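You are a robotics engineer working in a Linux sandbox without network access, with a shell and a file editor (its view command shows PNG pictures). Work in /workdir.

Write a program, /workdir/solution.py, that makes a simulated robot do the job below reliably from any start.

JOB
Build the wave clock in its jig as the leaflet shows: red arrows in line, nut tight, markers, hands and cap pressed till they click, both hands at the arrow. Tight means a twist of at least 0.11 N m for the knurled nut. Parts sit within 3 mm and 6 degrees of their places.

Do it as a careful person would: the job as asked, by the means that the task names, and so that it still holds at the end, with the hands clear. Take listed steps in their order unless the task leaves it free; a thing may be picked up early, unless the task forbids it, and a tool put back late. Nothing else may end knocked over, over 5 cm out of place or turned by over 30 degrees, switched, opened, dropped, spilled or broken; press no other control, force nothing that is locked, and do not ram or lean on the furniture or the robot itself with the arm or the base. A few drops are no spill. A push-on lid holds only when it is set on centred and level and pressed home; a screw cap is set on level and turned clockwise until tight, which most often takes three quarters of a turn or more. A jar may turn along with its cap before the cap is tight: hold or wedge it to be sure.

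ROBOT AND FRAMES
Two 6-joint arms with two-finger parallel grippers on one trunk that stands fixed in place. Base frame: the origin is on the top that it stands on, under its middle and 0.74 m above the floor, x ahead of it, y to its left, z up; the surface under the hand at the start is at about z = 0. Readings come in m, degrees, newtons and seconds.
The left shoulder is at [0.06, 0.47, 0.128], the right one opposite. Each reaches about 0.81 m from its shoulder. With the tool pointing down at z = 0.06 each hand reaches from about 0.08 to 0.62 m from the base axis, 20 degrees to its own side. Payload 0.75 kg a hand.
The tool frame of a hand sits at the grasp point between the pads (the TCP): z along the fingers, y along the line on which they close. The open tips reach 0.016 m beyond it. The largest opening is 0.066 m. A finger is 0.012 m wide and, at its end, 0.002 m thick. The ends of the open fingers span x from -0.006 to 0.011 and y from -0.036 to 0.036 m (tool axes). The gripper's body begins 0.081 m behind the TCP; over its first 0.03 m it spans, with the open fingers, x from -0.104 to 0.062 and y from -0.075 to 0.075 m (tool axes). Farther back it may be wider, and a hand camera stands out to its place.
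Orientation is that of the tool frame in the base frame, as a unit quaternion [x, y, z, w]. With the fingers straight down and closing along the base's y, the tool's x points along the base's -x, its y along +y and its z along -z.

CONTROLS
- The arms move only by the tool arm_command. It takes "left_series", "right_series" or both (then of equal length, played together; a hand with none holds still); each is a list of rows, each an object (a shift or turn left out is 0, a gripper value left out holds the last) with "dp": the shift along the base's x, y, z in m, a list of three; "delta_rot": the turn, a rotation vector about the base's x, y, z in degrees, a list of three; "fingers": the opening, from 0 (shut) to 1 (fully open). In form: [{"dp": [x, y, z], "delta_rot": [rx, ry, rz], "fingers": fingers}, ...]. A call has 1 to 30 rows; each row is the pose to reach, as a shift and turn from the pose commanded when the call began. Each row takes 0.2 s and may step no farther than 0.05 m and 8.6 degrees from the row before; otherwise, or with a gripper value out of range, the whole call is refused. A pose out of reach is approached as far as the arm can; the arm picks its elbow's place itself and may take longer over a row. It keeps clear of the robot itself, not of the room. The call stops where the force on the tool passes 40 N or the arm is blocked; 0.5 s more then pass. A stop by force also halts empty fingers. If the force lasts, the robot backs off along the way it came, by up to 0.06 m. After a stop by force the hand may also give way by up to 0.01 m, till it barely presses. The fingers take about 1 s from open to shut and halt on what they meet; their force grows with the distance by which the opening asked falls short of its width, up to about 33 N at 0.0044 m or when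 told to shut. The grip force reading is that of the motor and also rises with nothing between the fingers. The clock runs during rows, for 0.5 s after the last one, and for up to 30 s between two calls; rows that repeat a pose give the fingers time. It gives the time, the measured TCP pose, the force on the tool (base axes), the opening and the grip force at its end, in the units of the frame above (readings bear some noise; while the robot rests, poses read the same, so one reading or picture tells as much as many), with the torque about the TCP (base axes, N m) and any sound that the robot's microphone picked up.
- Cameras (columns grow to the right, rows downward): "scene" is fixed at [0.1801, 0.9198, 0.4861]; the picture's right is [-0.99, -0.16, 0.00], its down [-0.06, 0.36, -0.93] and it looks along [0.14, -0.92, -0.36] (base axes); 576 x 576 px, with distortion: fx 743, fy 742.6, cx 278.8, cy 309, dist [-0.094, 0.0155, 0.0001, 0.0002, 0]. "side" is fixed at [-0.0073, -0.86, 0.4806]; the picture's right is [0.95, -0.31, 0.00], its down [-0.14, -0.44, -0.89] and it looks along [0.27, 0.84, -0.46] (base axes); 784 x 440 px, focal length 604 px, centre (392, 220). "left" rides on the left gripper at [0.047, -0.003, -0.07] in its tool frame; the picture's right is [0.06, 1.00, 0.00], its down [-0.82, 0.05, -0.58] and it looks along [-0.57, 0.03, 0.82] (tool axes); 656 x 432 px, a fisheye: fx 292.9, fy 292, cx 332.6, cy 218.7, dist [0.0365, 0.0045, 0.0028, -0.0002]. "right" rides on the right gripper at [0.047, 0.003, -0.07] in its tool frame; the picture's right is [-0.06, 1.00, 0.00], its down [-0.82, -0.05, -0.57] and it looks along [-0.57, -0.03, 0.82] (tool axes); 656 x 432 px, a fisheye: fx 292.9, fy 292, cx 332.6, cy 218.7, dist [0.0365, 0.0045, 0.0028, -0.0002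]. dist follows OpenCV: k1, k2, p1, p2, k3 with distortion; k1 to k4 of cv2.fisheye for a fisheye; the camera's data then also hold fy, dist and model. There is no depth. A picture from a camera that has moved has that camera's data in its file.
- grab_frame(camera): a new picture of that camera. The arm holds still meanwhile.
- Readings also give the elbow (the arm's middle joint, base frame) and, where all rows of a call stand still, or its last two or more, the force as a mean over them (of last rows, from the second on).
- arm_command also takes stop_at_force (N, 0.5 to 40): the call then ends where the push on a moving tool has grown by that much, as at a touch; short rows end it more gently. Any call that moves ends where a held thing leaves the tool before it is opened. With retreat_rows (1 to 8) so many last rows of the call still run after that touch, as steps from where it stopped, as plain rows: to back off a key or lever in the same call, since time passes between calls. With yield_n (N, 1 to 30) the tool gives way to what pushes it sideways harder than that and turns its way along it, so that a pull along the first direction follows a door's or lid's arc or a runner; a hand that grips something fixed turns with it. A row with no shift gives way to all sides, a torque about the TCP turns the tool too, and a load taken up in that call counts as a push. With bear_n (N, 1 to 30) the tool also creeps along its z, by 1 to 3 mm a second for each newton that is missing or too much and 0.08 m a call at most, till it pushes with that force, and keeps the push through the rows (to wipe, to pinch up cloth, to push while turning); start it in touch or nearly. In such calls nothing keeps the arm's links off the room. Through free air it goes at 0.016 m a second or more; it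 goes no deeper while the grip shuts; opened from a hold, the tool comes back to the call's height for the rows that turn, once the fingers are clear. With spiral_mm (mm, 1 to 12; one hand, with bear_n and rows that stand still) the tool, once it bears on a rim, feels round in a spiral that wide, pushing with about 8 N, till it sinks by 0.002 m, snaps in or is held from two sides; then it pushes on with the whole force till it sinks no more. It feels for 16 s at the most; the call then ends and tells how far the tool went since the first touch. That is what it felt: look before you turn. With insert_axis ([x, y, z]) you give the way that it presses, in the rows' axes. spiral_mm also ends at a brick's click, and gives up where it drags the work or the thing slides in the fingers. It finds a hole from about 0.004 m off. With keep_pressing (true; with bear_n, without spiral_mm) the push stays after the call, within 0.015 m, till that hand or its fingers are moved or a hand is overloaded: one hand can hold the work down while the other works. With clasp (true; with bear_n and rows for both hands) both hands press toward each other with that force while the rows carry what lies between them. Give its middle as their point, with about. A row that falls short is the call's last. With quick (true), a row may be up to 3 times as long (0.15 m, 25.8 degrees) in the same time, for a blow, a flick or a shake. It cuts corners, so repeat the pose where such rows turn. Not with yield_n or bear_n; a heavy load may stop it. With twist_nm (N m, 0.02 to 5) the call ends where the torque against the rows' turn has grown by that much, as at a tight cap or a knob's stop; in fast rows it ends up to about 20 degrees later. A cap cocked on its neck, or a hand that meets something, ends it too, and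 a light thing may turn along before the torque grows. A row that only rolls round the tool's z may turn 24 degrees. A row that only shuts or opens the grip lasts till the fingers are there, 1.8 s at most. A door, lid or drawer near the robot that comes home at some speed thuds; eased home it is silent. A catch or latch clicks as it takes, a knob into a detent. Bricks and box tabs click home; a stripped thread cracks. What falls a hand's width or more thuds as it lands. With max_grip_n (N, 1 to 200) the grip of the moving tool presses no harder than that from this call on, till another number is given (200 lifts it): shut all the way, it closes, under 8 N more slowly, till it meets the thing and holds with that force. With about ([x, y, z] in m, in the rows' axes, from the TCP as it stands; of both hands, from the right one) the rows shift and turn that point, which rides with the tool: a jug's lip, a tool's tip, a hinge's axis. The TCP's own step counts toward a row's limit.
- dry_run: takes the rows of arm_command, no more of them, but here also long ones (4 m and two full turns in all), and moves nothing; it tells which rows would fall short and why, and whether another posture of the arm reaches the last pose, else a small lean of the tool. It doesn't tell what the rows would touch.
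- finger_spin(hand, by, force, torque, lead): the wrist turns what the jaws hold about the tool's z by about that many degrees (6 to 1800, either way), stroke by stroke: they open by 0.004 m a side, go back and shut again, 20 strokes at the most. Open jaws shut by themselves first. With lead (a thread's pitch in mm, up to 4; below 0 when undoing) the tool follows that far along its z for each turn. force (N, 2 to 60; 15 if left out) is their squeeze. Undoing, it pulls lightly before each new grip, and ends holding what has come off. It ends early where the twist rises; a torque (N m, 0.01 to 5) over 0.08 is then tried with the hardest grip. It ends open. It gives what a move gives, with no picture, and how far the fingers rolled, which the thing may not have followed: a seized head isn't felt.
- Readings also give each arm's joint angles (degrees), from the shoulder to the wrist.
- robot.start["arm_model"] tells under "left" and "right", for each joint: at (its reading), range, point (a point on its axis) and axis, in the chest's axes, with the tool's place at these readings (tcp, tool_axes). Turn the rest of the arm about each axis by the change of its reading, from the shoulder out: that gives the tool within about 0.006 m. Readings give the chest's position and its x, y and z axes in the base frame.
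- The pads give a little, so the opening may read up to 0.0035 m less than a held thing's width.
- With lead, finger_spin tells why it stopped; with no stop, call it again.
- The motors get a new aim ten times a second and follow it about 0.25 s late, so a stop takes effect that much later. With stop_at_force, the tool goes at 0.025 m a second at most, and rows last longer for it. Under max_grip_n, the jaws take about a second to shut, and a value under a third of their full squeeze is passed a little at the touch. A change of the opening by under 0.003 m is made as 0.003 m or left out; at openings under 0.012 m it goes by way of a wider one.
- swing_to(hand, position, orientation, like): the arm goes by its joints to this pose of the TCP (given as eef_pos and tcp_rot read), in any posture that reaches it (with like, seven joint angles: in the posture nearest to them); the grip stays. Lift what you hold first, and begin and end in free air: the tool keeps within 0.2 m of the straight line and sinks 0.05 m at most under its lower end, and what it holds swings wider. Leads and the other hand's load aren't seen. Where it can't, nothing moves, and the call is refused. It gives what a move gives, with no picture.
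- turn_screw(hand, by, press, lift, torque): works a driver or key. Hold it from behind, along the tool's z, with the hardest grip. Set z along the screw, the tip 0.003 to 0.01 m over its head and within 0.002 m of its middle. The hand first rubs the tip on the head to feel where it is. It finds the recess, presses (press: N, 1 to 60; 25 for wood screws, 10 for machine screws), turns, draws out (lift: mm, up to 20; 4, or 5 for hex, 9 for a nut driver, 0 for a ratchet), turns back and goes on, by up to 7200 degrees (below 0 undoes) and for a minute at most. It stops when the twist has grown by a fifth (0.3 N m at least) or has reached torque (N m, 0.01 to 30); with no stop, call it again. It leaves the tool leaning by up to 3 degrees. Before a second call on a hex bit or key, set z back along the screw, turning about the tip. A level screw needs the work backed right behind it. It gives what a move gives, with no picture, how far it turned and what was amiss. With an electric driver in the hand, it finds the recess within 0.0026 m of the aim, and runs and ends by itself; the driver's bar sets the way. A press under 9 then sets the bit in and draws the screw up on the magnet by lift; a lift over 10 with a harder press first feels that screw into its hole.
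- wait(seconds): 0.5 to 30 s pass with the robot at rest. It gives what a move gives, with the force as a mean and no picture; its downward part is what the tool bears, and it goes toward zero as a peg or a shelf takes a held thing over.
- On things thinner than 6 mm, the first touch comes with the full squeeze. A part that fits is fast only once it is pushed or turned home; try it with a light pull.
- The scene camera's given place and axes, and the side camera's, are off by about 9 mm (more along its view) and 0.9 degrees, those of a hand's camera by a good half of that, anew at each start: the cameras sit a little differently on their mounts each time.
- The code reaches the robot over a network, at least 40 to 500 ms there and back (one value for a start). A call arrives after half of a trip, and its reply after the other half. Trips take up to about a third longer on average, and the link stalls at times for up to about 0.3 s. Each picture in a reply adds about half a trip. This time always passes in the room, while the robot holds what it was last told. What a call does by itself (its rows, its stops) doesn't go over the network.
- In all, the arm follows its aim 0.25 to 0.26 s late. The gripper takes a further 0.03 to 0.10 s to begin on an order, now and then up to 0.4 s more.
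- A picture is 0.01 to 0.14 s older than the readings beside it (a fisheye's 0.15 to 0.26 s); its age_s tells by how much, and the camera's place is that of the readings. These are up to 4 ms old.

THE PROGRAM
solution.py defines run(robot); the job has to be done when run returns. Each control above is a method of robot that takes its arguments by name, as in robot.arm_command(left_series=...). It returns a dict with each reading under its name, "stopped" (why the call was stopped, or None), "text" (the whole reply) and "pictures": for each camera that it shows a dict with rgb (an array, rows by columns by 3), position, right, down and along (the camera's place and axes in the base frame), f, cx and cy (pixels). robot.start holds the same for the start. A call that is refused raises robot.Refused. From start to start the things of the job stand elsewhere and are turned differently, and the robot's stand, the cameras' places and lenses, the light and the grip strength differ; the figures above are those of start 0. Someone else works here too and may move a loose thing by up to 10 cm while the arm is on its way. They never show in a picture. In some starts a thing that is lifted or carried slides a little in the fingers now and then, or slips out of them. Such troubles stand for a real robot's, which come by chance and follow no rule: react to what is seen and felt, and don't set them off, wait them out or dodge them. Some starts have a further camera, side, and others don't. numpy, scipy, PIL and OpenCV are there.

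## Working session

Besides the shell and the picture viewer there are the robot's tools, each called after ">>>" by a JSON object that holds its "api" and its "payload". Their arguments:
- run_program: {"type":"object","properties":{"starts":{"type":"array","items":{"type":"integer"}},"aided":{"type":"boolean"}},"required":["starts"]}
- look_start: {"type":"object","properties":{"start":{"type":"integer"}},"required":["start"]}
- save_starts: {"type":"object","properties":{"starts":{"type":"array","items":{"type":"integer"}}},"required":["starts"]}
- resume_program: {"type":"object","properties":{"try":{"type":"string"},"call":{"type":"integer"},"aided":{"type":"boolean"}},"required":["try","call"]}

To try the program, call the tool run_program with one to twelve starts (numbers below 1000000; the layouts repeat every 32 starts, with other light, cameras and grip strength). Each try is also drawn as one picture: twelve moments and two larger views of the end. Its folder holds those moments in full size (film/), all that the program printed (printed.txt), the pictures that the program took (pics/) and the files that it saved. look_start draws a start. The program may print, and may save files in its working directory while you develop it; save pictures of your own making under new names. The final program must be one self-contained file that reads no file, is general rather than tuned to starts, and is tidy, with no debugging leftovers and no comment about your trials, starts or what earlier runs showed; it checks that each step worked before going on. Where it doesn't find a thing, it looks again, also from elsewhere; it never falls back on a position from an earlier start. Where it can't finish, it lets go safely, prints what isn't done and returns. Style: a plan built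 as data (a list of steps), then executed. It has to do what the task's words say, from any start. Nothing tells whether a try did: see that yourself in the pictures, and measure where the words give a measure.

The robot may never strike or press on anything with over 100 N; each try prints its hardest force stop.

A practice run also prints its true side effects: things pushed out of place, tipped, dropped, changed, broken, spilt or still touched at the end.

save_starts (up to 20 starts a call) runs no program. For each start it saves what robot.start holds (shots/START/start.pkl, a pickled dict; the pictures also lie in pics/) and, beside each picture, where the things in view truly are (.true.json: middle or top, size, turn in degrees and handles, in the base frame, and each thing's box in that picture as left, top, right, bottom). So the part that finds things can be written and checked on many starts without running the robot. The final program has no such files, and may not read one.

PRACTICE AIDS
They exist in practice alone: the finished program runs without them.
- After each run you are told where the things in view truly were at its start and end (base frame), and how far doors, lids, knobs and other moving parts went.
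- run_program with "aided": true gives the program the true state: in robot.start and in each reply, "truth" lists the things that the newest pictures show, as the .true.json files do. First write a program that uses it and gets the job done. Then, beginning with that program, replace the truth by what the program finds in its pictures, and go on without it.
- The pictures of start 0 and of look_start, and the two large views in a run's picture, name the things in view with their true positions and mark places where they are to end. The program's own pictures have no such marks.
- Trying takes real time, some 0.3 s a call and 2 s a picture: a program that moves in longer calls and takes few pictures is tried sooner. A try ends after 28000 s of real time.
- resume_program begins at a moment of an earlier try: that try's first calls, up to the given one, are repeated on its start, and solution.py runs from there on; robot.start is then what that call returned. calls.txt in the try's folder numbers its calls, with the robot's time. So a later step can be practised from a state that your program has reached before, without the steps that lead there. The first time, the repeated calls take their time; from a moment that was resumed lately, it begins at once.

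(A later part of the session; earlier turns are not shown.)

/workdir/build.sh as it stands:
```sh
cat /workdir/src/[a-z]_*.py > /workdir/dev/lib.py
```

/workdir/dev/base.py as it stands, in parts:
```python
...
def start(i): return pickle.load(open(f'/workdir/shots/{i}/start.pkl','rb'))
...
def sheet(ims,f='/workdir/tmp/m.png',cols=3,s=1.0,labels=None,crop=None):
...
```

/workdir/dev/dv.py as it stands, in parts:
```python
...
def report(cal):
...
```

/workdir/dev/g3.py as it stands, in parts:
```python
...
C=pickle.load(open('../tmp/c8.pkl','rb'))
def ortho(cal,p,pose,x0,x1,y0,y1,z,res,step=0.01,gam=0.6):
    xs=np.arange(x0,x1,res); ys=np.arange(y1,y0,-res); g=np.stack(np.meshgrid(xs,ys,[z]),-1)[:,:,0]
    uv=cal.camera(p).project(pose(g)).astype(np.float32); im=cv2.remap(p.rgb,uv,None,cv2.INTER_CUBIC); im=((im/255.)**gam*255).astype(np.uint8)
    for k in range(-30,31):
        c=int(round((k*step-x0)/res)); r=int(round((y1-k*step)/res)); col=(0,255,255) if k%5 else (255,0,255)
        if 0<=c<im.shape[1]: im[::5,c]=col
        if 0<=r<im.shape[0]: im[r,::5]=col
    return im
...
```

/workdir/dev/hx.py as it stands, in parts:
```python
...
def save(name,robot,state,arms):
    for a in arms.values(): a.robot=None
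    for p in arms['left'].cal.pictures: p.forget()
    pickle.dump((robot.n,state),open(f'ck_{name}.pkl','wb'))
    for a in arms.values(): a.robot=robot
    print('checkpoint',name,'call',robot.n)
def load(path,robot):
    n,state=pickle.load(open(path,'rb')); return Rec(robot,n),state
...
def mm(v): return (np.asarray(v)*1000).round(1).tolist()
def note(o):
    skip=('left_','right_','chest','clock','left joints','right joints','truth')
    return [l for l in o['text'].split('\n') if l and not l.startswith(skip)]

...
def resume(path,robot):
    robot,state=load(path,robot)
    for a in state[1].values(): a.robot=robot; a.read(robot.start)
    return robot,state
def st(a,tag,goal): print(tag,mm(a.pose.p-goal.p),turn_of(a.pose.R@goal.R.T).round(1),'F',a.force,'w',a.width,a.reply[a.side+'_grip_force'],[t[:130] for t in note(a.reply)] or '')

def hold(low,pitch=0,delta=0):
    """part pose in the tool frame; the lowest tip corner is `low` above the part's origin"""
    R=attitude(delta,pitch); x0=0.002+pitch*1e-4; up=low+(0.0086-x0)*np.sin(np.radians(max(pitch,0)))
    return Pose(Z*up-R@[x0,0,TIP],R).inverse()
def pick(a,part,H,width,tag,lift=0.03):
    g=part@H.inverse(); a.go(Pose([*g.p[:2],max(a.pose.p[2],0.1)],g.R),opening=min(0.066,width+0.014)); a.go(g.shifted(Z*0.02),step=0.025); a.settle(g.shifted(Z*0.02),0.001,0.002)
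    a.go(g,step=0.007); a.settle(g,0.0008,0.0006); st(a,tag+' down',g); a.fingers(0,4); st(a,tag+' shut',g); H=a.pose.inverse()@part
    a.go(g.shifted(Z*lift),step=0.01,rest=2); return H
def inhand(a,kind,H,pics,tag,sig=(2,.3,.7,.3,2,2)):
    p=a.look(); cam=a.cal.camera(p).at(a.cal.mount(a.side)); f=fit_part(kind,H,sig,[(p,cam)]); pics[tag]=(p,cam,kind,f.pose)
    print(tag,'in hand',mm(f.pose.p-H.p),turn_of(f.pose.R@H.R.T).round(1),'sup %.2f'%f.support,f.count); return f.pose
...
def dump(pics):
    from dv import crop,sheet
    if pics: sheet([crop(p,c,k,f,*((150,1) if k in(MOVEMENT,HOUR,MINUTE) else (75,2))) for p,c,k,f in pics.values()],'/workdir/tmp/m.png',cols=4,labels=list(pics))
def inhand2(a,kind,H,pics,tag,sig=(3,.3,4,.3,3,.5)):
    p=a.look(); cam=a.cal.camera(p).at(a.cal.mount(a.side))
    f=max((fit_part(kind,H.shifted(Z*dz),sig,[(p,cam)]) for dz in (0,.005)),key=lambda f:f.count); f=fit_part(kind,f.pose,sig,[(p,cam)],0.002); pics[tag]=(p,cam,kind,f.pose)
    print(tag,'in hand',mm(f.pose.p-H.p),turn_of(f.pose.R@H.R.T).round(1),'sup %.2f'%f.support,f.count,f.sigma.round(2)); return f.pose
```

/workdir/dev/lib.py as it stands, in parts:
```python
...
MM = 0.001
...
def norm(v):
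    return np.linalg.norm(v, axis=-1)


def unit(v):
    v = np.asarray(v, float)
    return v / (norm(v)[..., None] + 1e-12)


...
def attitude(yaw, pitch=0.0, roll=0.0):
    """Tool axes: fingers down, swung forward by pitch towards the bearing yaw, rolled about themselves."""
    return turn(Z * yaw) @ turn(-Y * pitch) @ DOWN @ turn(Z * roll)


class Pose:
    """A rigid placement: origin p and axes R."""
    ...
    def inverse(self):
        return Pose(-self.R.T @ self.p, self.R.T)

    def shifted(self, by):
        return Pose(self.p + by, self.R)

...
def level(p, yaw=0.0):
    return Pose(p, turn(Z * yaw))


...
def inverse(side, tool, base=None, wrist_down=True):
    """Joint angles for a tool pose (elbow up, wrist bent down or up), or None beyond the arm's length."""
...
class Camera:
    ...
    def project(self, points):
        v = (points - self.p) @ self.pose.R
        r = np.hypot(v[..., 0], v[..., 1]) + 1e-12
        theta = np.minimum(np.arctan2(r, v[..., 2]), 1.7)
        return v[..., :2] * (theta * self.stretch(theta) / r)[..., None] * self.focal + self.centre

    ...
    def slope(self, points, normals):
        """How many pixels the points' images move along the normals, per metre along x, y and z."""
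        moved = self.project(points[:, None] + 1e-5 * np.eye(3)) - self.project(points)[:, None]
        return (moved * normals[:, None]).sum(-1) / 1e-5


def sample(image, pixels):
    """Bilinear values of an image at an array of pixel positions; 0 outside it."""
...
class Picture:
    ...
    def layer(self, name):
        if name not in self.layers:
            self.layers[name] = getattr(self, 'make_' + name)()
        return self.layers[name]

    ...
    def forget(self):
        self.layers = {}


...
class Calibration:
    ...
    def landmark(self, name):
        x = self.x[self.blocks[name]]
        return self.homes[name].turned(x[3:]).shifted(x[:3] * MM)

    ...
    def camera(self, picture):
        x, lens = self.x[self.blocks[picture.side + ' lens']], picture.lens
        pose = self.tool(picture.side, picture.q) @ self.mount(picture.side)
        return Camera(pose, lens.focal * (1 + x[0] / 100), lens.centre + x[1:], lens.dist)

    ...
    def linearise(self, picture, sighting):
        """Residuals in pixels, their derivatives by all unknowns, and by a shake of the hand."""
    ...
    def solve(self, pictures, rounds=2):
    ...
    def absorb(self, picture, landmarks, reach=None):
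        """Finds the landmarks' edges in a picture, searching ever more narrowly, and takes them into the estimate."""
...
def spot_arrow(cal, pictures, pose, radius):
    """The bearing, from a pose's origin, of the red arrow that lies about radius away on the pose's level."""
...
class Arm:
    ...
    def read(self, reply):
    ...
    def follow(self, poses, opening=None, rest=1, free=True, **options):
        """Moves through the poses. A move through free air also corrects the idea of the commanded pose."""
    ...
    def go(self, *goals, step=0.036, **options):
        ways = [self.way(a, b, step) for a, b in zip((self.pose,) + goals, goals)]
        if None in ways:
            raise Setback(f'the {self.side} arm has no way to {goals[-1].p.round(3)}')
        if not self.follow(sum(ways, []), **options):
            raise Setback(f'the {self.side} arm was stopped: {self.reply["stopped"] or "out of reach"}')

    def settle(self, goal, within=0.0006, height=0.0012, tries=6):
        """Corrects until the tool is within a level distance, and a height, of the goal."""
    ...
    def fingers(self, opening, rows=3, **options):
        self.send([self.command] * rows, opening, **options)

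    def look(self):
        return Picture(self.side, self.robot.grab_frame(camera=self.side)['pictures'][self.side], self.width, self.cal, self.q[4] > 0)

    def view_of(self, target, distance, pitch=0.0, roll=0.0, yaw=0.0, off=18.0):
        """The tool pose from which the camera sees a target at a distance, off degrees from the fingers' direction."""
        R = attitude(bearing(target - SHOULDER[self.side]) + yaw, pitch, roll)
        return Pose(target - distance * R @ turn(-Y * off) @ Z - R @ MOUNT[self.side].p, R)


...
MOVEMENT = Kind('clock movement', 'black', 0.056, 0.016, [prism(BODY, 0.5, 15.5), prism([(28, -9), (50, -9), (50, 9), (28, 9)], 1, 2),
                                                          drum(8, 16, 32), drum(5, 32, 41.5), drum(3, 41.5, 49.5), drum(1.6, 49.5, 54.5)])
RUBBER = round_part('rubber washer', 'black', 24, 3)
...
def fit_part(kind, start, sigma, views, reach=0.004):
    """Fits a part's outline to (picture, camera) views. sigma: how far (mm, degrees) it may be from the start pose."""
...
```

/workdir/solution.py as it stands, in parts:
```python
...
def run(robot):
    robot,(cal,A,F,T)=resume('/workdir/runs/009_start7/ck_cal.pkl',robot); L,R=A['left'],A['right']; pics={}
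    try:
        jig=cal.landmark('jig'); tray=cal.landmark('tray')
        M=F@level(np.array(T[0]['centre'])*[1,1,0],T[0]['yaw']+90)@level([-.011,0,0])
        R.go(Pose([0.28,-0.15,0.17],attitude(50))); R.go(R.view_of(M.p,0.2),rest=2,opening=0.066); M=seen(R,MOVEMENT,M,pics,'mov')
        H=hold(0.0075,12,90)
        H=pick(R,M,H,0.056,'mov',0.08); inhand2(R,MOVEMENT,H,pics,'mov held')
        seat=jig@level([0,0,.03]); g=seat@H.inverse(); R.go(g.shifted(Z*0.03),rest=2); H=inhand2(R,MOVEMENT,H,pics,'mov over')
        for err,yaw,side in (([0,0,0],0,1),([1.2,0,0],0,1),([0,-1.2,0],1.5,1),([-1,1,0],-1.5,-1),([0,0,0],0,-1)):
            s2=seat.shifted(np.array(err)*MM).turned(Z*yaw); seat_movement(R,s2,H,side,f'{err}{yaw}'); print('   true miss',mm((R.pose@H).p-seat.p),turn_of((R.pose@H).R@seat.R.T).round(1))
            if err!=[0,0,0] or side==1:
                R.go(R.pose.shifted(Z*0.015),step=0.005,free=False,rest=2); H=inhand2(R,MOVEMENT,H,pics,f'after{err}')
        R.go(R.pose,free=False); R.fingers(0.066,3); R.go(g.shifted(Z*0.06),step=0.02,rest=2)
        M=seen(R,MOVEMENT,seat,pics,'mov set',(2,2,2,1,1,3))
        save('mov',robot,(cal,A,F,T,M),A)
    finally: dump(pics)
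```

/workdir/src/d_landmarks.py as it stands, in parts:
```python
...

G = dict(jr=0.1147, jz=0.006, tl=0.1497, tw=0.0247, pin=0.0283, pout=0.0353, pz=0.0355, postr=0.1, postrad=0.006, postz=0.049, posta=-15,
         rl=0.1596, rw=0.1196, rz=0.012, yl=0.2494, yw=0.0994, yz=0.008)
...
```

View /workdir/tmp/m.png

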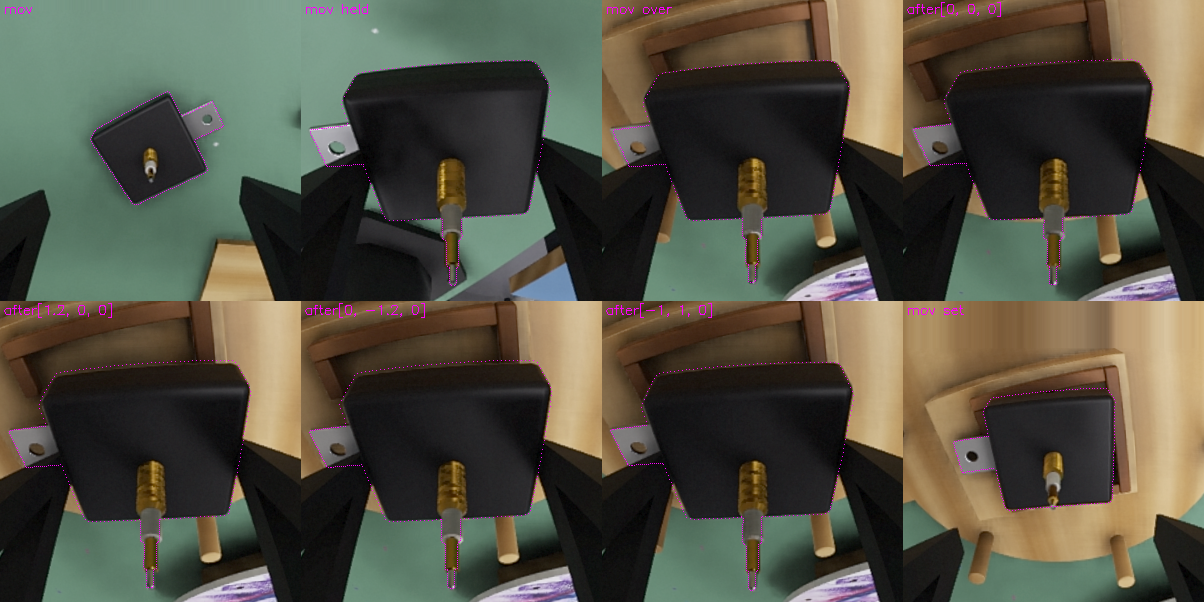

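```bash
cd /workdir/dev; cat g3.py g4.py; python3 -c "
from dv import *
n,(cal,A,F,T)=pickle.load(open('/workdir/runs/009_start7/ck_cal.pkl','rb'))
for k in cal.homes: l=cal.landmark(k); print(k,l.p,l.yaw)
print(F.p,F.yaw)
"
```

```text
from dv import *
C=pickle.load(open('../tmp/c8.pkl','rb'))
def ortho(cal,p,pose,x0,x1,y0,y1,z,res,step=0.01,gam=0.6):
    xs=np.arange(x0,x1,res); ys=np.arange(y1,y0,-res); g=np.stack(np.meshgrid(xs,ys,[z]),-1)[:,:,0]
    uv=cal.camera(p).project(pose(g)).astype(np.float32); im=cv2.remap(p.rgb,uv,None,cv2.INTER_CUBIC); im=((im/255.)**gam*255).astype(np.uint8)
    for k in range(-30,31):
        c=int(round((k*step-x0)/res)); r=int(round((y1-k*step)/res)); col=(0,255,255) if k%5 else (255,0,255)
        if 0<=c<im.shape[1]: im[::5,c]=col
        if 0<=r<im.shape[0]: im[r,::5]=col
    return im
if __name__=='__main__':
    cal,P=C[0]; T=cal.landmark('tray'); V=[p for p in P if p.tag in('close','parts')]
    def best(pt,n): return sorted(V,key=lambda p:-(unit(cal.camera(p).p-T(pt))[2]-3*norm(cal.camera(p).p-T(pt))-5*(sample(p.layer('clear'),cal.camera(p).project(T(np.array([pt])+[[0,0,0],[.02,0,0],[-.02,0,0]])))<.5).any()))[:n]
    sheet([ortho(cal,p,T,-0.125,0.0,-0.05,0.05,0.016,0.0002) for p in best([-0.06,0.01,0.016],2)]+[ortho(cal,p,T,-0.01,0.115,-0.05,0.05,0.016,0.0002) for p in best([0.05,0.01,0.016],2)],cols=2)
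from g3 import *
def to_mine(cal,T):
    tr={t['name']:np.array(t['centre']) for t in T}; tray=cal.landmark('tray')
    a=np.array([tr[k][:2] for k in('poured clock dial','rubber washer','brass washer','knurled nut')]); b=np.array([cal.landmark('dial').p[:2]]+[tray([x,-.025,0])[:2] for x in(-.09,-.03,.03)])
    A,B=a-a.mean(0),b-b.mean(0); yaw=np.degrees(np.arctan2(np.cross(A,B).sum(),(A*B).sum())); P=level([0,0,0],yaw); P.p[:2]=b.mean(0)-P(np.r_[a.mean(0),0])[:2]; return P
def side(cal,p,c,w,h,res,step=0.005):
    d=cal.camera(p).p-c; n=unit(d*[1,1,0]); pose=Pose(c*[1,1,0],np.c_[np.cross(Z,n),Z,n])
    im=ortho(cal,p,pose,-w,w,h[0],h[1],0,res,step); cv2.putText(im,'el%d d%d'%(np.degrees(np.arcsin(unit(d)[2])),norm(d)*1000),(2,12),0,0.4,(255,255,0)); return im
def pick(cal,P,c,n,maxel=40):
    ok=[p for p in P if sample(p.layer('clear'),cal.camera(p).project(c+np.array([[0,0,0],[0,0,.02],[0,0,-.01]]))).min()>.5 and unit(cal.camera(p).p-c)[2]<np.sin(np.radians(maxel))]
    return sorted(ok,key=lambda p:norm(cal.camera(p).p-c))[:n]
if __name__=='__main__':
    ims=[]
    for (cal,P),st in zip(C,(7,12)):
        T=truth(st); F=to_mine(cal,T); P=[p for p in P if p.tag not in('fing','closed')]; print(F.p,F.yaw)
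        m=F(T[0]['centre']); yaw=T[0]['yaw']+F.yaw
        top=sorted([p for p in P if p.tag=='mov'],key=lambda p:-unit(cal.camera(p).p-m)[2])[0]
        ims.append(ortho(cal,top,level(m*[1,1,0],yaw),-.04,.04,-.045,.045,0.016,0.0002))
        for sg in (1,):
          for p in pick(cal,P,level(m,yaw)([0,-0.011,0]),2,45): ims.append(side(cal,p,level(m,yaw)([0,-0.011,0]),0.03,(0,0.0675),0.00015))
    sheet(ims,cols=3)
disc [0.256 0.3   0.046] 0.0
dial [0.265 0.299 0.046] -4.82226425690111
jig [ 0.354  0.051 -0.   ] -7.673057137057849
rack [ 0.297 -0.19   0.   ] -89.79482540367141
tray [ 0.439 -0.229  0.   ] -88.03746678898965
[ 0.004 -0.001  0.   ] 0.2511560407195434
```

```bash
cd /workdir/dev; cat > g9.py <<'E'
from g3 import *
n,(cal,A,F,T)=pickle.load(open('/workdir/runs/009_start7/ck_cal.pkl','rb'))
J=cal.landmark('jig'); c=J([0,0,.036])
P=[p for p in cal.pictures if sample(p.layer('clear'),cal.camera(p).project(J(np.array([[.03,.03,.036],[-.03,.03,.036],[.03,-.03,.036],[-.03,-.03,.036]])))).min()>.5 and norm(cal.camera(p).p-c)<0.25]
print([(J.inverse()(cal.camera(p).p)*1000).round().tolist() for p in P])
sheet([ortho(cal,p,J,-0.045,0.045,-0.045,0.045,0.036,0.00018,step=0.028) for p in P[:6]],cols=3)
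E
python3 g9.py
```

```text
[[28.0, 71.0, 204.0], [-57.0, -31.0, 209.0], [-116.0, 25.0, 155.0], [49.0, 52.0, 207.0], [-20.0, 98.0, 162.0], [-80.0, 0.0, 205.0], [24.0, -120.0, 153.0], [-85.0, -64.0, 159.0]]
```

View /workdir/tmp/m.png

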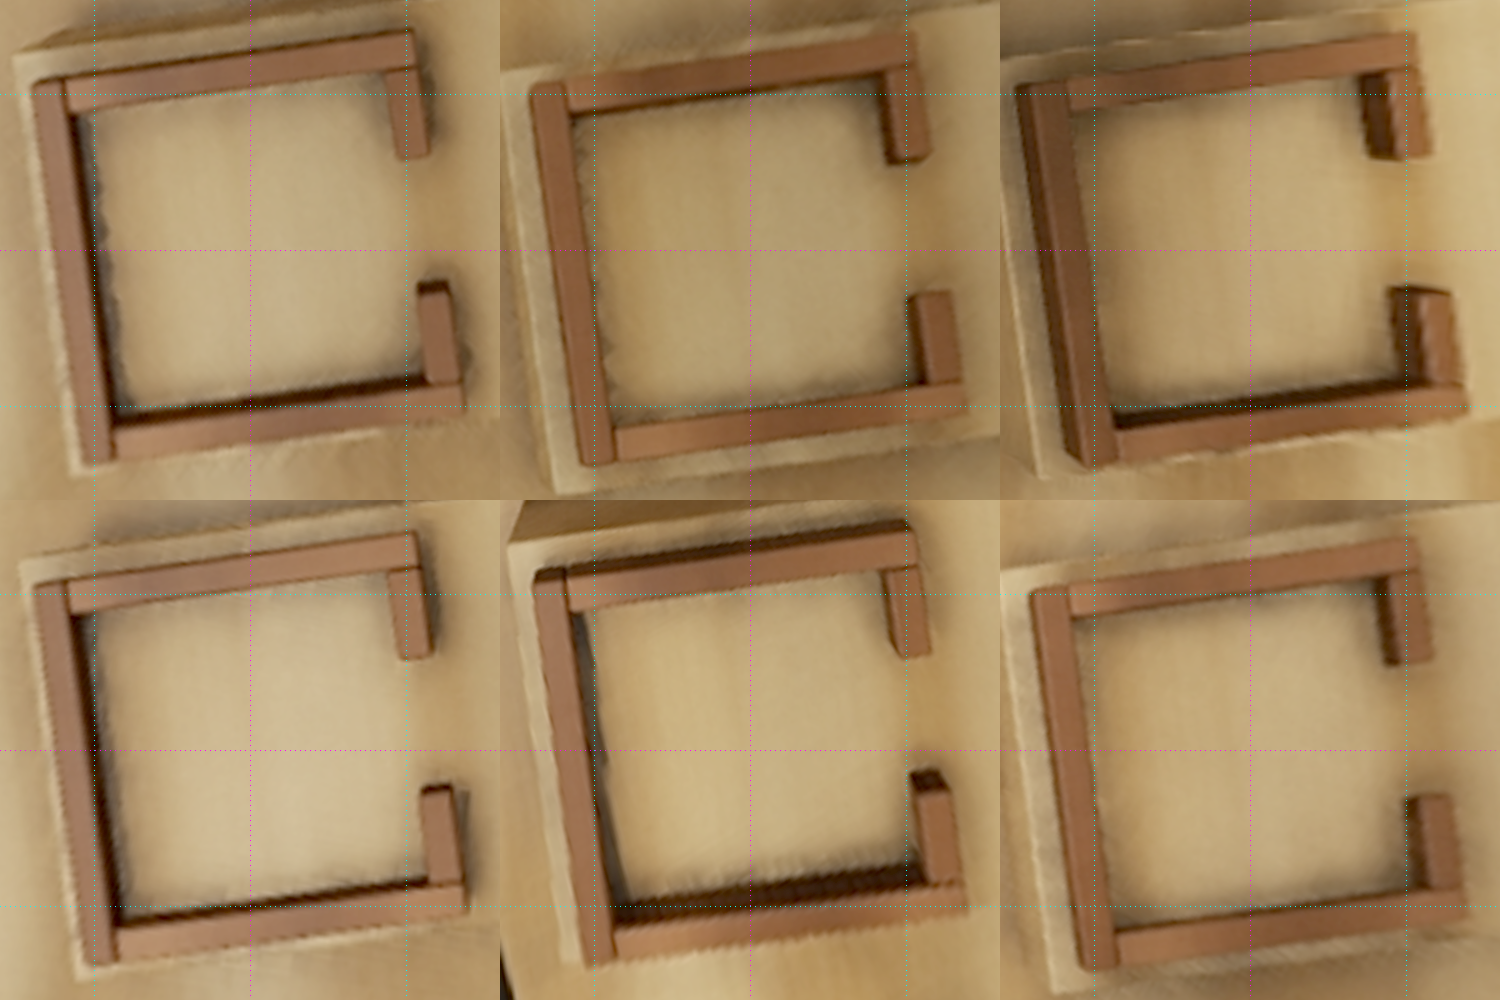

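```bash
cd /workdir/dev; cat > g9.py <<'E'
from g3 import *
n,(cal,A,F,T)=pickle.load(open('/workdir/runs/009_start7/ck_cal.pkl','rb'))
J=cal.landmark('jig'); c=J([0,0,.036])
V=[p for p in cal.pictures if any(s.landmark=='jig' and len(s.points)>10 for s in p.sightings)]
print([spot_arrow(cal,[p],J.shifted(Z*0.006),0.13) for p in V], spot_arrow(cal,V,J.shifted(Z*0.006),0.13))
G.update(pin=0.0285,pout=0.0345,pz=0.036)
cal.homes['jig']=level(J.p,0); cal.x[cal.blocks['jig']]=0
for p in V: p.sightings=[s for s in p.sightings if s.landmark!='jig']
cal.solve(cal.pictures)
for p in V: cal.absorb(p,['jig'],5)
cal.solve(cal.pictures); report(cal); J=cal.landmark('jig')
# wall residuals
for tag,sel in (('outer',lambda q:abs(q[:,:2]).max(1)>.032),('inner',lambda q:abs(q[:,:2]).max(1)<.032)):
    r=np.concatenate([(cal.linearise(p,s)[0]/norm(cal.camera(p).slope(J(s.points),s.normals)[:,:2])*1000)[sel(s.points)] for p in V for s in p.sightings if s.sort=='wall' and len(s.points)]); print(tag,len(r),np.percentile(r,[25,50,75]))
for p in cal.pictures: p.forget()
pickle.dump((n,(cal,A,F,T)),open('/workdir/runs/009_start7/ck_cal2.pkl','wb'))
P=[p for p in cal.pictures if sample(p.layer('clear'),cal.camera(p).project(J(np.array([[.03,.03,.036],[-.03,.03,.036],[.03,-.03,.036],[-.03,-.03,.036]])))).min()>.5 and norm(cal.camera(p).p-c)<0.25]
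sheet([ortho(cal,p,J,-0.04,0.04,-0.04,0.04,0.036,0.00018,step=0.0285) for p in P[:3]],cols=3)
E
python3 g9.py
```

```text
[np.float64(0.0), np.float64(0.0), np.float64(0.0), np.float64(0.0), np.float64(1.0), None, np.float64(2.0), None, None, np.float64(0.0), np.float64(0.0), np.float64(0.0), np.float64(1.0), np.float64(-1.0), np.float64(1.0), None, np.float64(0.0), None, None, np.float64(4.0), np.float64(0.0), np.float64(-2.0), np.float64(0.0)] 0.0
left arm [ 0.94 -1.15 -0.37 -0.04 -0.71  0.07  0.58  0.19 -0.76 -0.75  0.82] +- [5.97 4.71 0.24 0.06 0.05 0.45 0.07 0.04 0.02 0.04 0.05]
left mount [-4.68 -0.03 -0.3   0.1  -0.03  0.1 ] +- [0.04 0.05 0.08 0.04 0.04 0.04]
left lens [-0.09 -0.13 -0.13] +- [0.04 0.25 0.22]
right arm [-1.76  0.79 -0.66 -0.01 -0.52  0.48  0.2   0.39 -1.03 -2.79  1.25] +- [5.96 4.71 0.28 0.07 0.06 0.45 0.09 0.06 0.03 0.05 0.06]
right mount [1.62 1.46 1.05 0.05 0.43 0.75] +- [0.05 0.07 0.09 0.04 0.04 0.05]
right lens [-0.09 -0.42  0.11] +- [0.04 0.27 0.24]
disc [256. 300.  46.] 0.0 +- [30.   30.    0.01  0.01  0.01  8.  ]
dial [264.8 299.   46. ] -4.87 +- [5.26 4.9  0.01 0.01 0.01 0.45]
jig [354.   51.1  -0. ] 0.2 +- [4.72 5.15 0.01 0.01 0.01 0.45]
rack [ 296.8 -189.6    0. ] -89.79 +- [4.93 4.98 0.01 0.01 0.01 0.45]
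tray [ 439.3 -229.3    0. ] -88.04 +- [5.03 5.45 0.01 0.01 0.01 0.45]
   ('dial', 'hole') 880 med 0.12 mad 0.22;   ('dial', 'rim') 575 med -0.10 mad 0.17;   ('fingers', 'dark') 239 med -0.07 mad 0.13;   ('jig', 'board') 920 med 0.15 mad 0.19;   ('jig', 'crease') 93 med 0.08 mad 0.15;   ('jig', 'wall') 456 med -0.20 mad 0.42;   ('rack', 'board') 698 med -0.00 mad 0.12;   ('rack', 'crease') 193 med -0.02 mad 0.13;   ('tray', 'board') 673 med 0.01 mad 0.16;   ('tray', 'crease') 272 med -0.03 mad 0.10;
outer 299 [-0.773 -0.41  -0.082]
inner 152 [-0.197  0.157  0.517]
```

View /workdir/tmp/m.png

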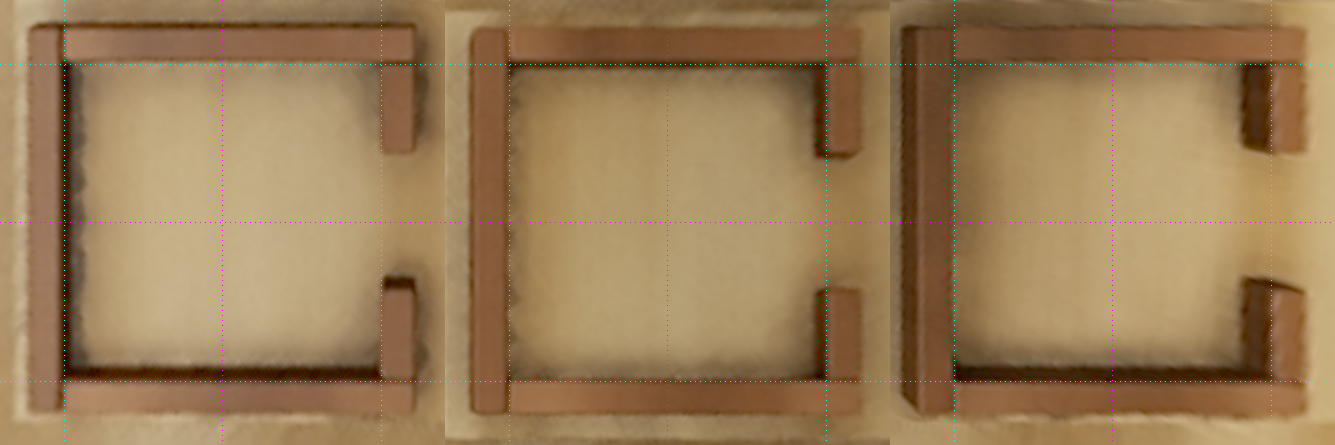

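```bash
cd /workdir; sed -i 's/pin=0.0283, pout=0.0353, pz=0.0355/pin=0.0288, pout=0.035, pz=0.036/' src/d_landmarks.py; sh build.sh
python3 - <<'E'
s=open('/workdir/solution.py').read()
s=s.replace("ck_cal.pkl","ck_cal2.pkl").replace("(([0,0,0],0,1),([1.2,0,0],0,1),([0,-1.2,0],1.5,1),([-1,1,0],-1.5,-1),([0,0,0],0,-1))","(([0,0,0],0,1),([1.5,0,0],0,1),([0,-1.5,0],2,1),([-1.5,1,0],-2,-1),([0,0,0],0,-1))")
s=s.replace("; inhand2(R,MOVEMENT,H,pics,'mov held')","")
open('/workdir/solution.py','w').write(s)
E
```

```text
(no output)
```

>>> {"api": "resume_program", "payload": {"try": "009_start7", "call": 66}}

```text
start 7: the program ran to its end; ended at 269 s after 60 calls; force stops 0; side effects: none; picture: runs/015_start7/film.png
truly, at the start (base frame, m): clock movement middle [0.312, -0.411, 0.027], turned 35.0 degrees; poured clock dial middle [0.262, 0.298, 0.043], turned -95.0 degrees; rubber washer middle [0.407, -0.141, 0.018], turned -88.0 degrees; brass washer middle [0.408, -0.201, 0.017], turned -88.0 degrees; knurled nut middle [0.41, -0.261, 0.019], turned -88.0 degrees; large hour marker middle [0.095, -0.017, 0.008], turned -29.0 degrees; large hour marker middle [0.252, -0.17, 0.014], turned -90.0 degrees; large hour marker middle [0.21, -0.12, 0.008], turned -91.0 degrees; large hour marker middle [0.136, -0.248, 0.008], turned -51.0 degrees; small hour marker middle [0.292, -0.13, 0.014], turned -90.0 degrees; small hour marker middle [0.292, -0.17, 0.014], turned -90.0 degrees; small hour marker middle [0.292, -0.21, 0.014], turned -90.0 degrees; small hour marker middle [0.277, -0.317, 0.008], turned -36.0 degrees; small hour marker middle [0.394, -0.067, 0.008], turned 31.0 degrees; small hour marker middle [0.332, -0.17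, 0.014], turned -90.0 degrees; small hour marker middle [0.332, -0.21, 0.014], turned -90.0 degrees
truly, at the end (base frame, m): clock movement middle [0.361, 0.05, 0.057], turned -90.0 degrees; poured clock dial middle [0.262, 0.298, 0.043], turned -95.0 degrees; rubber washer middle [0.407, -0.141, 0.018], turned -88.0 degrees; brass washer middle [0.408, -0.201, 0.017], turned -88.0 degrees; knurled nut middle [0.41, -0.261, 0.019], turned -88.0 degrees; large hour marker middle [0.095, -0.017, 0.008], turned -29.0 degrees; large hour marker middle [0.252, -0.17, 0.014], turned -90.0 degrees; large hour marker middle [0.21, -0.12, 0.008], turned -91.0 degrees; large hour marker middle [0.136, -0.248, 0.008], turned -51.0 degrees; small hour marker middle [0.292, -0.13, 0.014], turned -90.0 degrees; small hour marker middle [0.292, -0.21, 0.014], turned -90.0 degrees; small hour marker middle [0.277, -0.317, 0.008], turned -36.0 degrees; small hour marker middle [0.394, -0.067, 0.008], turned 31.0 degrees; small hour marker middle [0.332, -0.17, 0.014], turned -90.0 degrees; small hour marker middle [0.332, -0.21, 0.014], turned -90.0 degrees; small hour marker middle [0.349, -0.315, 0.008], turned -32.0 degrees
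mov seen [-0.2, 0.1, -0.0] [-0.   0.   0.2] sup 0.72 139
mov down [-0.1, -0.7, -0.0] [-0.2  0.  -0.2] F [3.5 1.3 0.7] w 0.0656 0.1 
mov shut [-0.2, -0.8, -0.1] [-0.2 -0.  -0.2] F [3.2 0.8 1.8] w 0.055 29.6 
mov over in hand [1.1, 0.2, 7.9] [-0.1  0.7  0.5] sup 0.59 129 [0.09 0.07 0.15 0.11 0.26 0.18]
[0, 0, 0]0 corner [-0.5, -0.4, -0.1] [-0.  -0.1 -0. ] F [ 2.6  3.5 -1.2] w 0.0547 30.2 
[0, 0, 0]0 slid [0.5, -0.8, 1.6] [ 0.  -0.  -0.5] F [ 0.2 -3.3 -0.2] w 0.0547 29.8 
[0, 0, 0]0 flat [0.2, 0.7, -0.5] [-0.  -0.3 -0. ] F [ 1.5 -1.   0.4] w 0.0547 30.1 
   true miss [0.4, 0.7, -0.5] [-0.  -0.3 -0. ]
after[0, 0, 0] in hand [1.3, 0.1, -0.5] [-0.1  0.3 -0.1] sup 0.59 129 [0.13 0.06 0.15 0.1  0.23 0.16]
[1.5, 0, 0]0 corner [-0.1, 0.5, -0.5] [ 0.3 -0.1  0. ] F [ 6.9 13.3  4. ] w 0.0547 29.8 
[1.5, 0, 0]0 slid [-1.0, 0.2, 0.6] [-0.1  0.1 -0. ] F [-0.5 -4.2  0.6] w 0.0547 29.6 
[1.5, 0, 0]0 flat [-1.6, 0.4, -0.4] [-0.  -0.3 -0.1] F [5.4 4.7 2.7] w 0.0547 29.8 
   true miss [0.1, 0.4, -0.4] [-0.  -0.3 -0.1]
after[1.5, 0, 0] in hand [0.1, 0.1, -0.1] [-0.2  0.6  0.1] sup 0.59 129 [0.13 0.06 0.15 0.1  0.25 0.16]
[0, -1.5, 0]2 corner [0.2, -0.1, -0.4] [-0.  -0.1  0.1] F [-4.4 -6.9 -1.9] w 0.0547 29.2 
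[0, -1.5, 0]2 slid [1.4, 1.1, 0.2] [ 0.   0.  -0.4] F [ 1.8 -0.6  0.7] w 0.0547 29.7 
[0, -1.5, 0]2 flat [0.8, 0.8, -0.3] [ 0.1 -0.2 -0.4] F [2.6 0.7 1.3] w 0.0547 29.6 
   true miss [0.9, -0.6, -0.3] [ 0.1 -0.2  1.6]
after[0, -1.5, 0] in hand [-0.1, 0.1, -0.3] [-0.   1.3  0.9] sup 0.60 136 [0.14 0.06 0.16 0.1  0.25 0.16]
[-1.5, 1, 0]-2 corner [-0.3, -0.4, 2.4] [-0.  -0.1  0.1] F [-5.3 -6.2 -2.6] w 0.0547 30.1 
[-1.5, 1, 0]-2 slid [-2.6, 1.1, 1.6] [-0.   0.2  0. ] F [-0.1 -0.8 -0.9] w 0.0547 30.0 
[-1.5, 1, 0]-2 flat [-4.2, 1.7, 5.8] [ 0.1 -0.   0.2] F [-1.8 -2.1  5.9] w 0.0547 29.7 
   true miss [-5.7, 2.8, 5.8] [ 0.1 -0.  -1.8]
after[-1.5, 1, 0] in hand [0.3, -0.1, -0.0] [-0.2  0.4 -0.4] sup 0.58 130 [0.14 0.06 0.16 0.1  0.25 0.17]
[0, 0, 0]0 corner [-0.5, -0.3, 2.1] [ 0.3 -0.2 -0.1] F [0.9 2.4 0.4] w 0.0547 28.9 
[0, 0, 0]0 slid [0.7, -0.5, -1.9] [ 0.1  0.2 -0.1] F [ 5.4  7.5 -2.2] w 0.0547 29.8 
[0, 0, 0]0 flat [0.0, -0.5, -0.1] [-0.2  0.1 -0.2] F [2.9 4.5 3.4] w 0.0547 29.6 
   true miss [-0.0, -0.6, -0.1] [-0.2  0.1 -0.2]
mov set seen [-0.2, -0.5, 0.9] [0.7 1.1 0.1] sup 0.58 114
checkpoint mov call 126
```

```bash
cd /workdir/dev; cat > g10.py <<'E'
from g3 import *
cal,P=C[0]; T=cal.landmark('tray'); V=[p for p in P if p.tag in('close','parts')]
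def best(pt,n): return sorted(V,key=lambda p:-(unit(cal.camera(p).p-T(pt))[2]-1*norm(cal.camera(p).p-T(pt))-5*(sample(p.layer('clear'),cal.camera(p).project(T(np.array([pt])+[[0,0,0],[.02,0,0],[-.02,0,0]])))<.5).any()))[:n]
sheet([ortho(cal,p,T,-0.125,0.0,-0.05,0.05,0.016,0.00022) for p in best([-0.06,0.0,0.016],1)]+[ortho(cal,p,T,0,0.125,-0.05,0.05,0.016,0.00022) for p in best([0.05,0.0,0.016],1)],cols=2)
E
python3 g10.py
```

```text
(no output)
```

View /workdir/tmp/m.png

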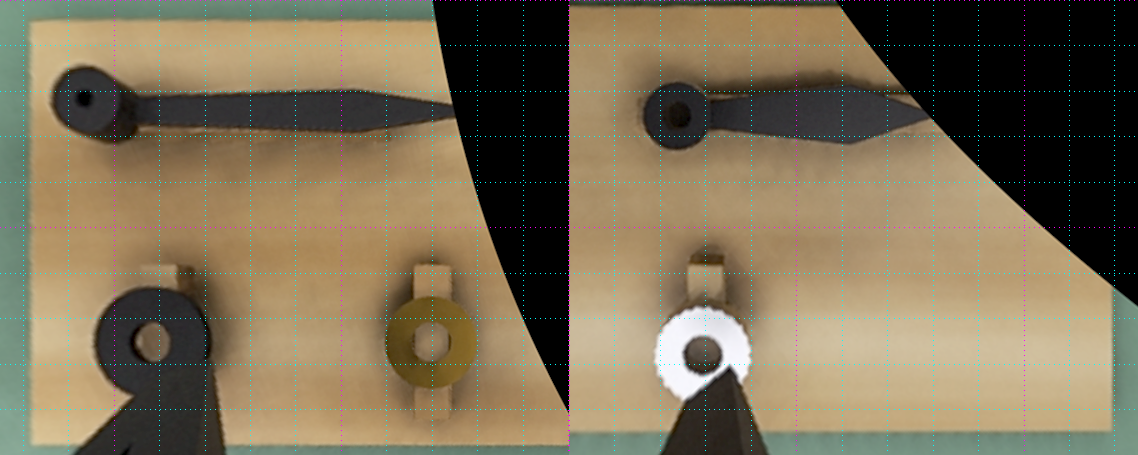

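```bash
cd /workdir; python3 - <<'E'
s=open('/workdir/dev/hx.py').read()
s=s.replace("def pick(a,part,H,width,tag,lift=0.03):","def pick(a,part,H,width,tag,lift=0.03,grip=200):").replace("a.fingers(0,4); st(a,tag+' shut',g)","a.fingers(0,6,max_grip_n=grip); st(a,tag+' shut',g)")
s=s.replace("skip=('left_','right_','chest','clock','left joints','right joints','truth')","skip=('left_','right_','chest','clock','left joints','right joints','truth')")
open('/workdir/dev/hx.py','w').write(s)
E
cat > solution.py <<'E'
import sys; sys.path.insert(0,'/workdir/dev')
from hx import *
def run(robot):
    robot,(cal,A,F,T,M)=resume('/workdir/runs/015_start7/ck_mov.pkl',robot); L,R=A['left'],A['right']; pics={}
    try:
        jig=cal.landmark('jig'); tray=cal.landmark('tray'); seat=jig@level([0,0,.03])
        views=[]
        for v in ((0.16,20,0,0),(0.16,15,80,0)):
            R.go(R.view_of(seat.p+Z*0.03,*v),rest=2); p=R.look(); views.append((p,cal.camera(p)))
        f=fit_part(MOVEMENT,seat,(2,2,.01,.01,.01,2),views); M=f.pose; print('mov',mm(M.p-seat.p),M.yaw-seat.yaw,f.support)
        W=tray@level([-.09,-.025,.016]); W=level(W.p,tray.yaw+100); H=hold(-0.004,12)
        R.go(Pose([.36,-.1,.15],attitude(20)))
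        H=pick(R,W,H,0.024,'rubber',0.07,6); H=inhand(R,RUBBER,H,pics,'rubber held',(2,.3,2,.3,2,.01))
        g=level(M([0,0,.032]),60)@H.inverse(); R.go(g.shifted(Z*0.034),rest=2); H=inhand(R,RUBBER,H,pics,'rubber over',(2,.3,2,.3,2,.01)); g=level(M([0,0,.032]),60)@H.inverse()
        R.settle(g.shifted(Z*0.028),0.0006); R.go(g.shifted(Z*0.003),step=0.006,free=False)
        for off in ([0,0],[.7,0],[0,.7],[-.7,0],[0,-.7],[1.2,0],[0,-1.2]):
            g2=g.shifted(np.r_[off,0]*MM); R.settle(g2.shifted(Z*0.002),0.0003,0.001); st(R,f'{off} hover',g)
            R.follow([g2.shifted(Z*h*MM) for h in (1,0,-1,-2,-3,-4)],free=False); st(R,'   down',g)
            R.go(g2.shifted(Z*0.003),step=0.002,free=False)
        H=inhand(R,RUBBER,H,pics,'rubber end',(2,.3,2,.3,2,.01))
        save('rubber_held',robot,(cal,A,F,T,M,H),A)
    finally: dump(pics)
E
```

```text
(no output)
```

>>> {"api": "resume_program", "payload": {"try": "015_start7", "call": 126}}

```text
start 7: the program ran to its end; ended at 420 s after 78 calls; force stops 0; side effects: clock pad is still touched; picture: runs/016_start7/film.png
truly, at the start (base frame, m): clock movement middle [0.312, -0.411, 0.027], turned 35.0 degrees; poured clock dial middle [0.262, 0.298, 0.043], turned -95.0 degrees; rubber washer middle [0.407, -0.141, 0.018], turned -88.0 degrees; brass washer middle [0.408, -0.201, 0.017], turned -88.0 degrees; knurled nut middle [0.41, -0.261, 0.019], turned -88.0 degrees; large hour marker middle [0.095, -0.017, 0.008], turned -29.0 degrees; large hour marker middle [0.252, -0.17, 0.014], turned -90.0 degrees; large hour marker middle [0.21, -0.12, 0.008], turned -91.0 degrees; large hour marker middle [0.136, -0.248, 0.008], turned -51.0 degrees; small hour marker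 middle [0.292, -0.13, 0.014], turned -90.0 degrees; small hour marker middle [0.292, -0.17, 0.014], turned -90.0 degrees; small hour marker middle [0.292, -0.21, 0.014], turned -90.0 degrees; small hour marker middle [0.277, -0.317, 0.008], turned -36.0 degrees; small hour marker middle [0.394, -0.067, 0.008], turned 31.0 degrees; small hour marker middle [0.332, -0.17, 0.014], turned -90.0 degrees; small hour marker middle [0.332, -0.21, 0.014], turned -90.0 degrees
truly, at the end (base frame, m): clock movement middle [0.358, 0.049, 0.06], turned -90.0 degrees; poured clock dial middle [0.262, 0.298, 0.043], turned -95.0 degrees; rubber washer middle [0.349, 0.05, 0.07], turned -52.0 degrees; brass washer middle [0.408, -0.201, 0.017], turned -88.0 degrees; knurled nut middle [0.41, -0.261, 0.019], turned -88.0 degrees; large hour marker middle [0.095, -0.017, 0.008], turned -29.0 degrees; large hour marker middle [0.252, -0.17, 0.014], turned -90.0 degrees; large hour marker middle [0.21, -0.12, 0.008], turned -91.0 degrees; large hour marker middle [0.136, -0.248, 0.008], turned -51.0 degrees; small hour marker middle [0.292, -0.13, 0.014], turned -90.0 degrees; small hour marker middle [0.292, -0.21, 0.014], turned -90.0 degrees; small hour marker middle [0.277, -0.317, 0.008], turned -36.0 degrees; small hour marker middle [0.394, -0.067, 0.008], turned 31.0 degrees; small hour marker middle [0.332, -0.17, 0.014], turned -90.0 degrees; small hour marker middle [0.332, -0.21, 0.014], turned -90.0 degrees; small hour marker middle [0.349, -0.315, 0.008], turned -32.0 degrees
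mov [-0.7, 0.1, 0.0] -0.4059508523794083 0.27671232876712326
rubber down [0.4, -0.0, 0.9] [-0.1 -0.2  0.1] F [1.3 0.6 1. ] w 0.0378 0.2 
rubber shut [0.6, 0.1, 0.9] [-0.  -0.2  0.1] F [-2.5 -2.3  0.3] w 0.0214 4.1 
rubber held in hand [-1.3, -0.1, 0.8] [ 0.  -1.7  0. ] sup 0.97 60
rubber over in hand [-0.6, -0.1, 1.0] [-0.  -0.3  0. ] sup 0.65 40
[0, 0] hover [-0.4, -0.1, -1.0] [-0.  0.  0.] F [-0.1  0.7 -1.6] w 0.023 6.0 
   down [-0.2, -0.4, -3.8] [0.1 0.2 0.2] F [3.2 4.7 2. ] w 0.023 6.1 
[0.7, 0] hover [0.7, -0.1, 2.5] [ 0.1 -0.   0. ] F [3.4 5.2 1.1] w 0.0227 5.2 
   down [0.6, 0.6, -8.2] [-0.3  0.2  0.2] F [4.4 9.2 2. ] w 0.0227 5.9 
[0, 0.7] hover [0.2, 0.9, 2.4] [ 0.1 -0.1  0.1] F [3.4 4.  0.8] w 0.0227 6.0 
   down [-0.1, 0.3, -7.3] [-0.4  0.3  0. ] F [0.  1.7 0.7] w 0.0227 5.9 
[-0.7, 0] hover [-0.5, 0.5, 3.2] [ 0.2  0.1 -0.3] F [-0.7 -1.7 -2.5] w 0.0227 4.9 
   down [-1.3, -0.2, -4.1] [-0.1 -0.1  0.2] F [-4.2 -5.7 -1.9] w 0.0224 5.1 
[0, -0.7] hover [-0.9, -1.2, 1.9] [-0.1  0.3  0.2] F [-5.5 -7.2 -1.9] w 0.0218 5.6 
   down [0.1, -1.0, -4.9] [-0.1 -0.2  0.2] F [-0.7 -1.  -0.9] w 0.0218 5.5 
[1.2, 0] hover [1.3, 0.0, 4.0] [ 0.  -0.   0.2] F [ -7.9 -11.4  -2.3] w 0.0218 5.1 
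   down [1.3, 0.2, -2.0] [ 0.1  0.  -0.3] F [1.2 1.6 2.5] w 0.0218 5.8 
[0, -1.2] hover [-0.1, -1.9, 1.7] [-0.1 -0.   0. ] F [4.9 8.7 2.4] w 0.0218 5.6 
   down [-0.7, -1.1, -7.2] [-0.3  0.2  0.1] F [-0.6 -0.3 -0.5] w 0.0218 5.3 
rubber end in hand [-2.1, 0.3, -1.1] [-0.1  0.   0. ] sup 0.25 16
checkpoint rubber_held call 204
```

```bash
cd /workdir/dev; sed -n 1,111p base.py | grep -n "^def\|^class" ; cat > g11.py <<'E'
from dv import *
import base
ims=[];lab=[]
xs=np.arange(0.0,0.8,0.0032); ys=np.arange(0.55,-0.5,-0.0032); g=np.stack(np.meshgrid(xs,ys,[0.]),-1)[:,:,0]
def proj(c,P):
    v=(P-np.array(c['position']))@np.array([c['right'],c['down'],c['along']]).T; z=np.maximum(v[...,2],1e-3); u=v[...,:2]/z[...,None]; r2=(u**2).sum(-1)
    k=c.get('dist') or [0,0]; u=u*(1+k[0]*r2+k[1]*r2**2)[...,None]; out=u*c['f']+[c['cx'],c['cy']]; out[(v[...,2]<.01)|(r2>1)]=-99; return out
for st in range(0,32):
    S=pickle.load(open(f'/workdir/shots/{st}/start.pkl','rb'))['pictures']; best=None
    for n in ('scene','side'):
        if n in S:
            c=S[n]; uv=proj(c,g).astype(np.float32); im=cv2.remap(c['rgb'],uv,None,cv2.INTER_AREA); sc=(im.sum(2)>0)[60:230,130:220].mean()*unit(np.array(c['position'])-[.55,.05,0])[2]
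            if best is None or sc>best[0]: best=sc,im
    im=best[1].copy()
    for x in (.3,.5,.6): im[::3,int(x/.0032)]=(255,0,255)
    for y in (0,.2,-.2): im[int((.55-y)/.0032),::3]=(255,255,0)
    ims.append(im); lab.append(str(st))
sheet(ims[:18],cols=6,labels=lab[:18])
E
python3 g11.py
```

```text
4:def rot(v): return Rot.from_rotvec(np.asarray(v,float),degrees=True).as_matrix()
5:def rvec(R): return Rot.from_matrix(R).as_rotvec(degrees=True)
6:def Rx(a): return rot([a,0,0])
7:def Ry(a): return rot([0,a,0])
8:def Rz(a): return rot([0,0,a])
10:def tool(yaw,tilt=0,roll=0): return Rz(yaw)@Ry(-tilt)@DOWN@Rz(roll)
12:def fk(side,q):
20:def project(pic,P):
32:def rays(pic,uv):
47:def onplane(pic,uv,z=0):
49:def loadpic(f):
52:def ortho(pic,x0,x1,y0,y1,res,z=0):
56:def start(i): return pickle.load(open(f'/workdir/shots/{i}/start.pkl','rb'))
57:def ik(side,p,R):
68:class Arm:
91:def jac(side,q):
96:def fuse(side,q7,p,R):
100:def sheet(ims,f='/workdir/tmp/m.png',cols=3,s=1.0,labels=None,crop=None):Traceback (most recent call last):
  File "/workdir/dev/g11.py", line 12, in <module>
    c=S[n]; uv=proj(c,g).astype(np.float32); im=cv2.remap(c['rgb'],uv,None,cv2.INTER_AREA); sc=(im.sum(2)>0)[60:230,130:220].mean()*unit(np.array(c['position'])-[.55,.05,0])[2]
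               ~~~~^^^^^
  File "/workdir/dev/g11.py", line 7, in proj
    k=c.get('dist') or [0,0]; u=u*(1+k[0]*r2+k[1]*r2**2)[...,None]; out=u*c['f']+[c['cx'],c['cy']]; out[(v[...,2]<.01)|(r2>1)]=-99; return out
      ^^^^^^^^^^^^^^^^^^^^^^
ValueError: The truth value of an array with more than one element is ambiguous. Use a.any() or a.all()
```

View /workdir/tmp/m.png

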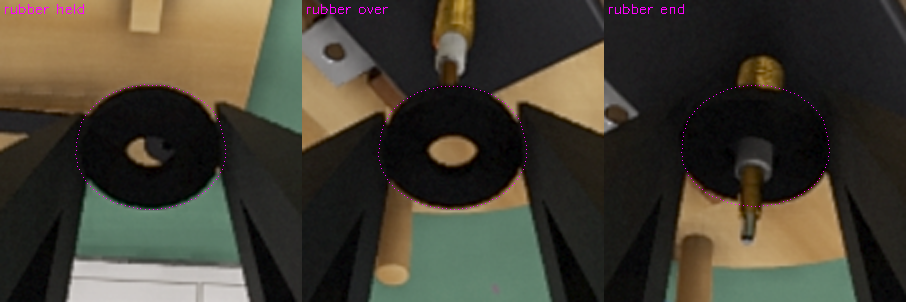

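```bash
cd /workdir/dev; sed -i "s/k=c.get('dist') or \[0,0\]/k=c['dist'] if c.get('dist') is not None else [0,0]/" g11.py; python3 g11.py
```

```text
(no output)
```

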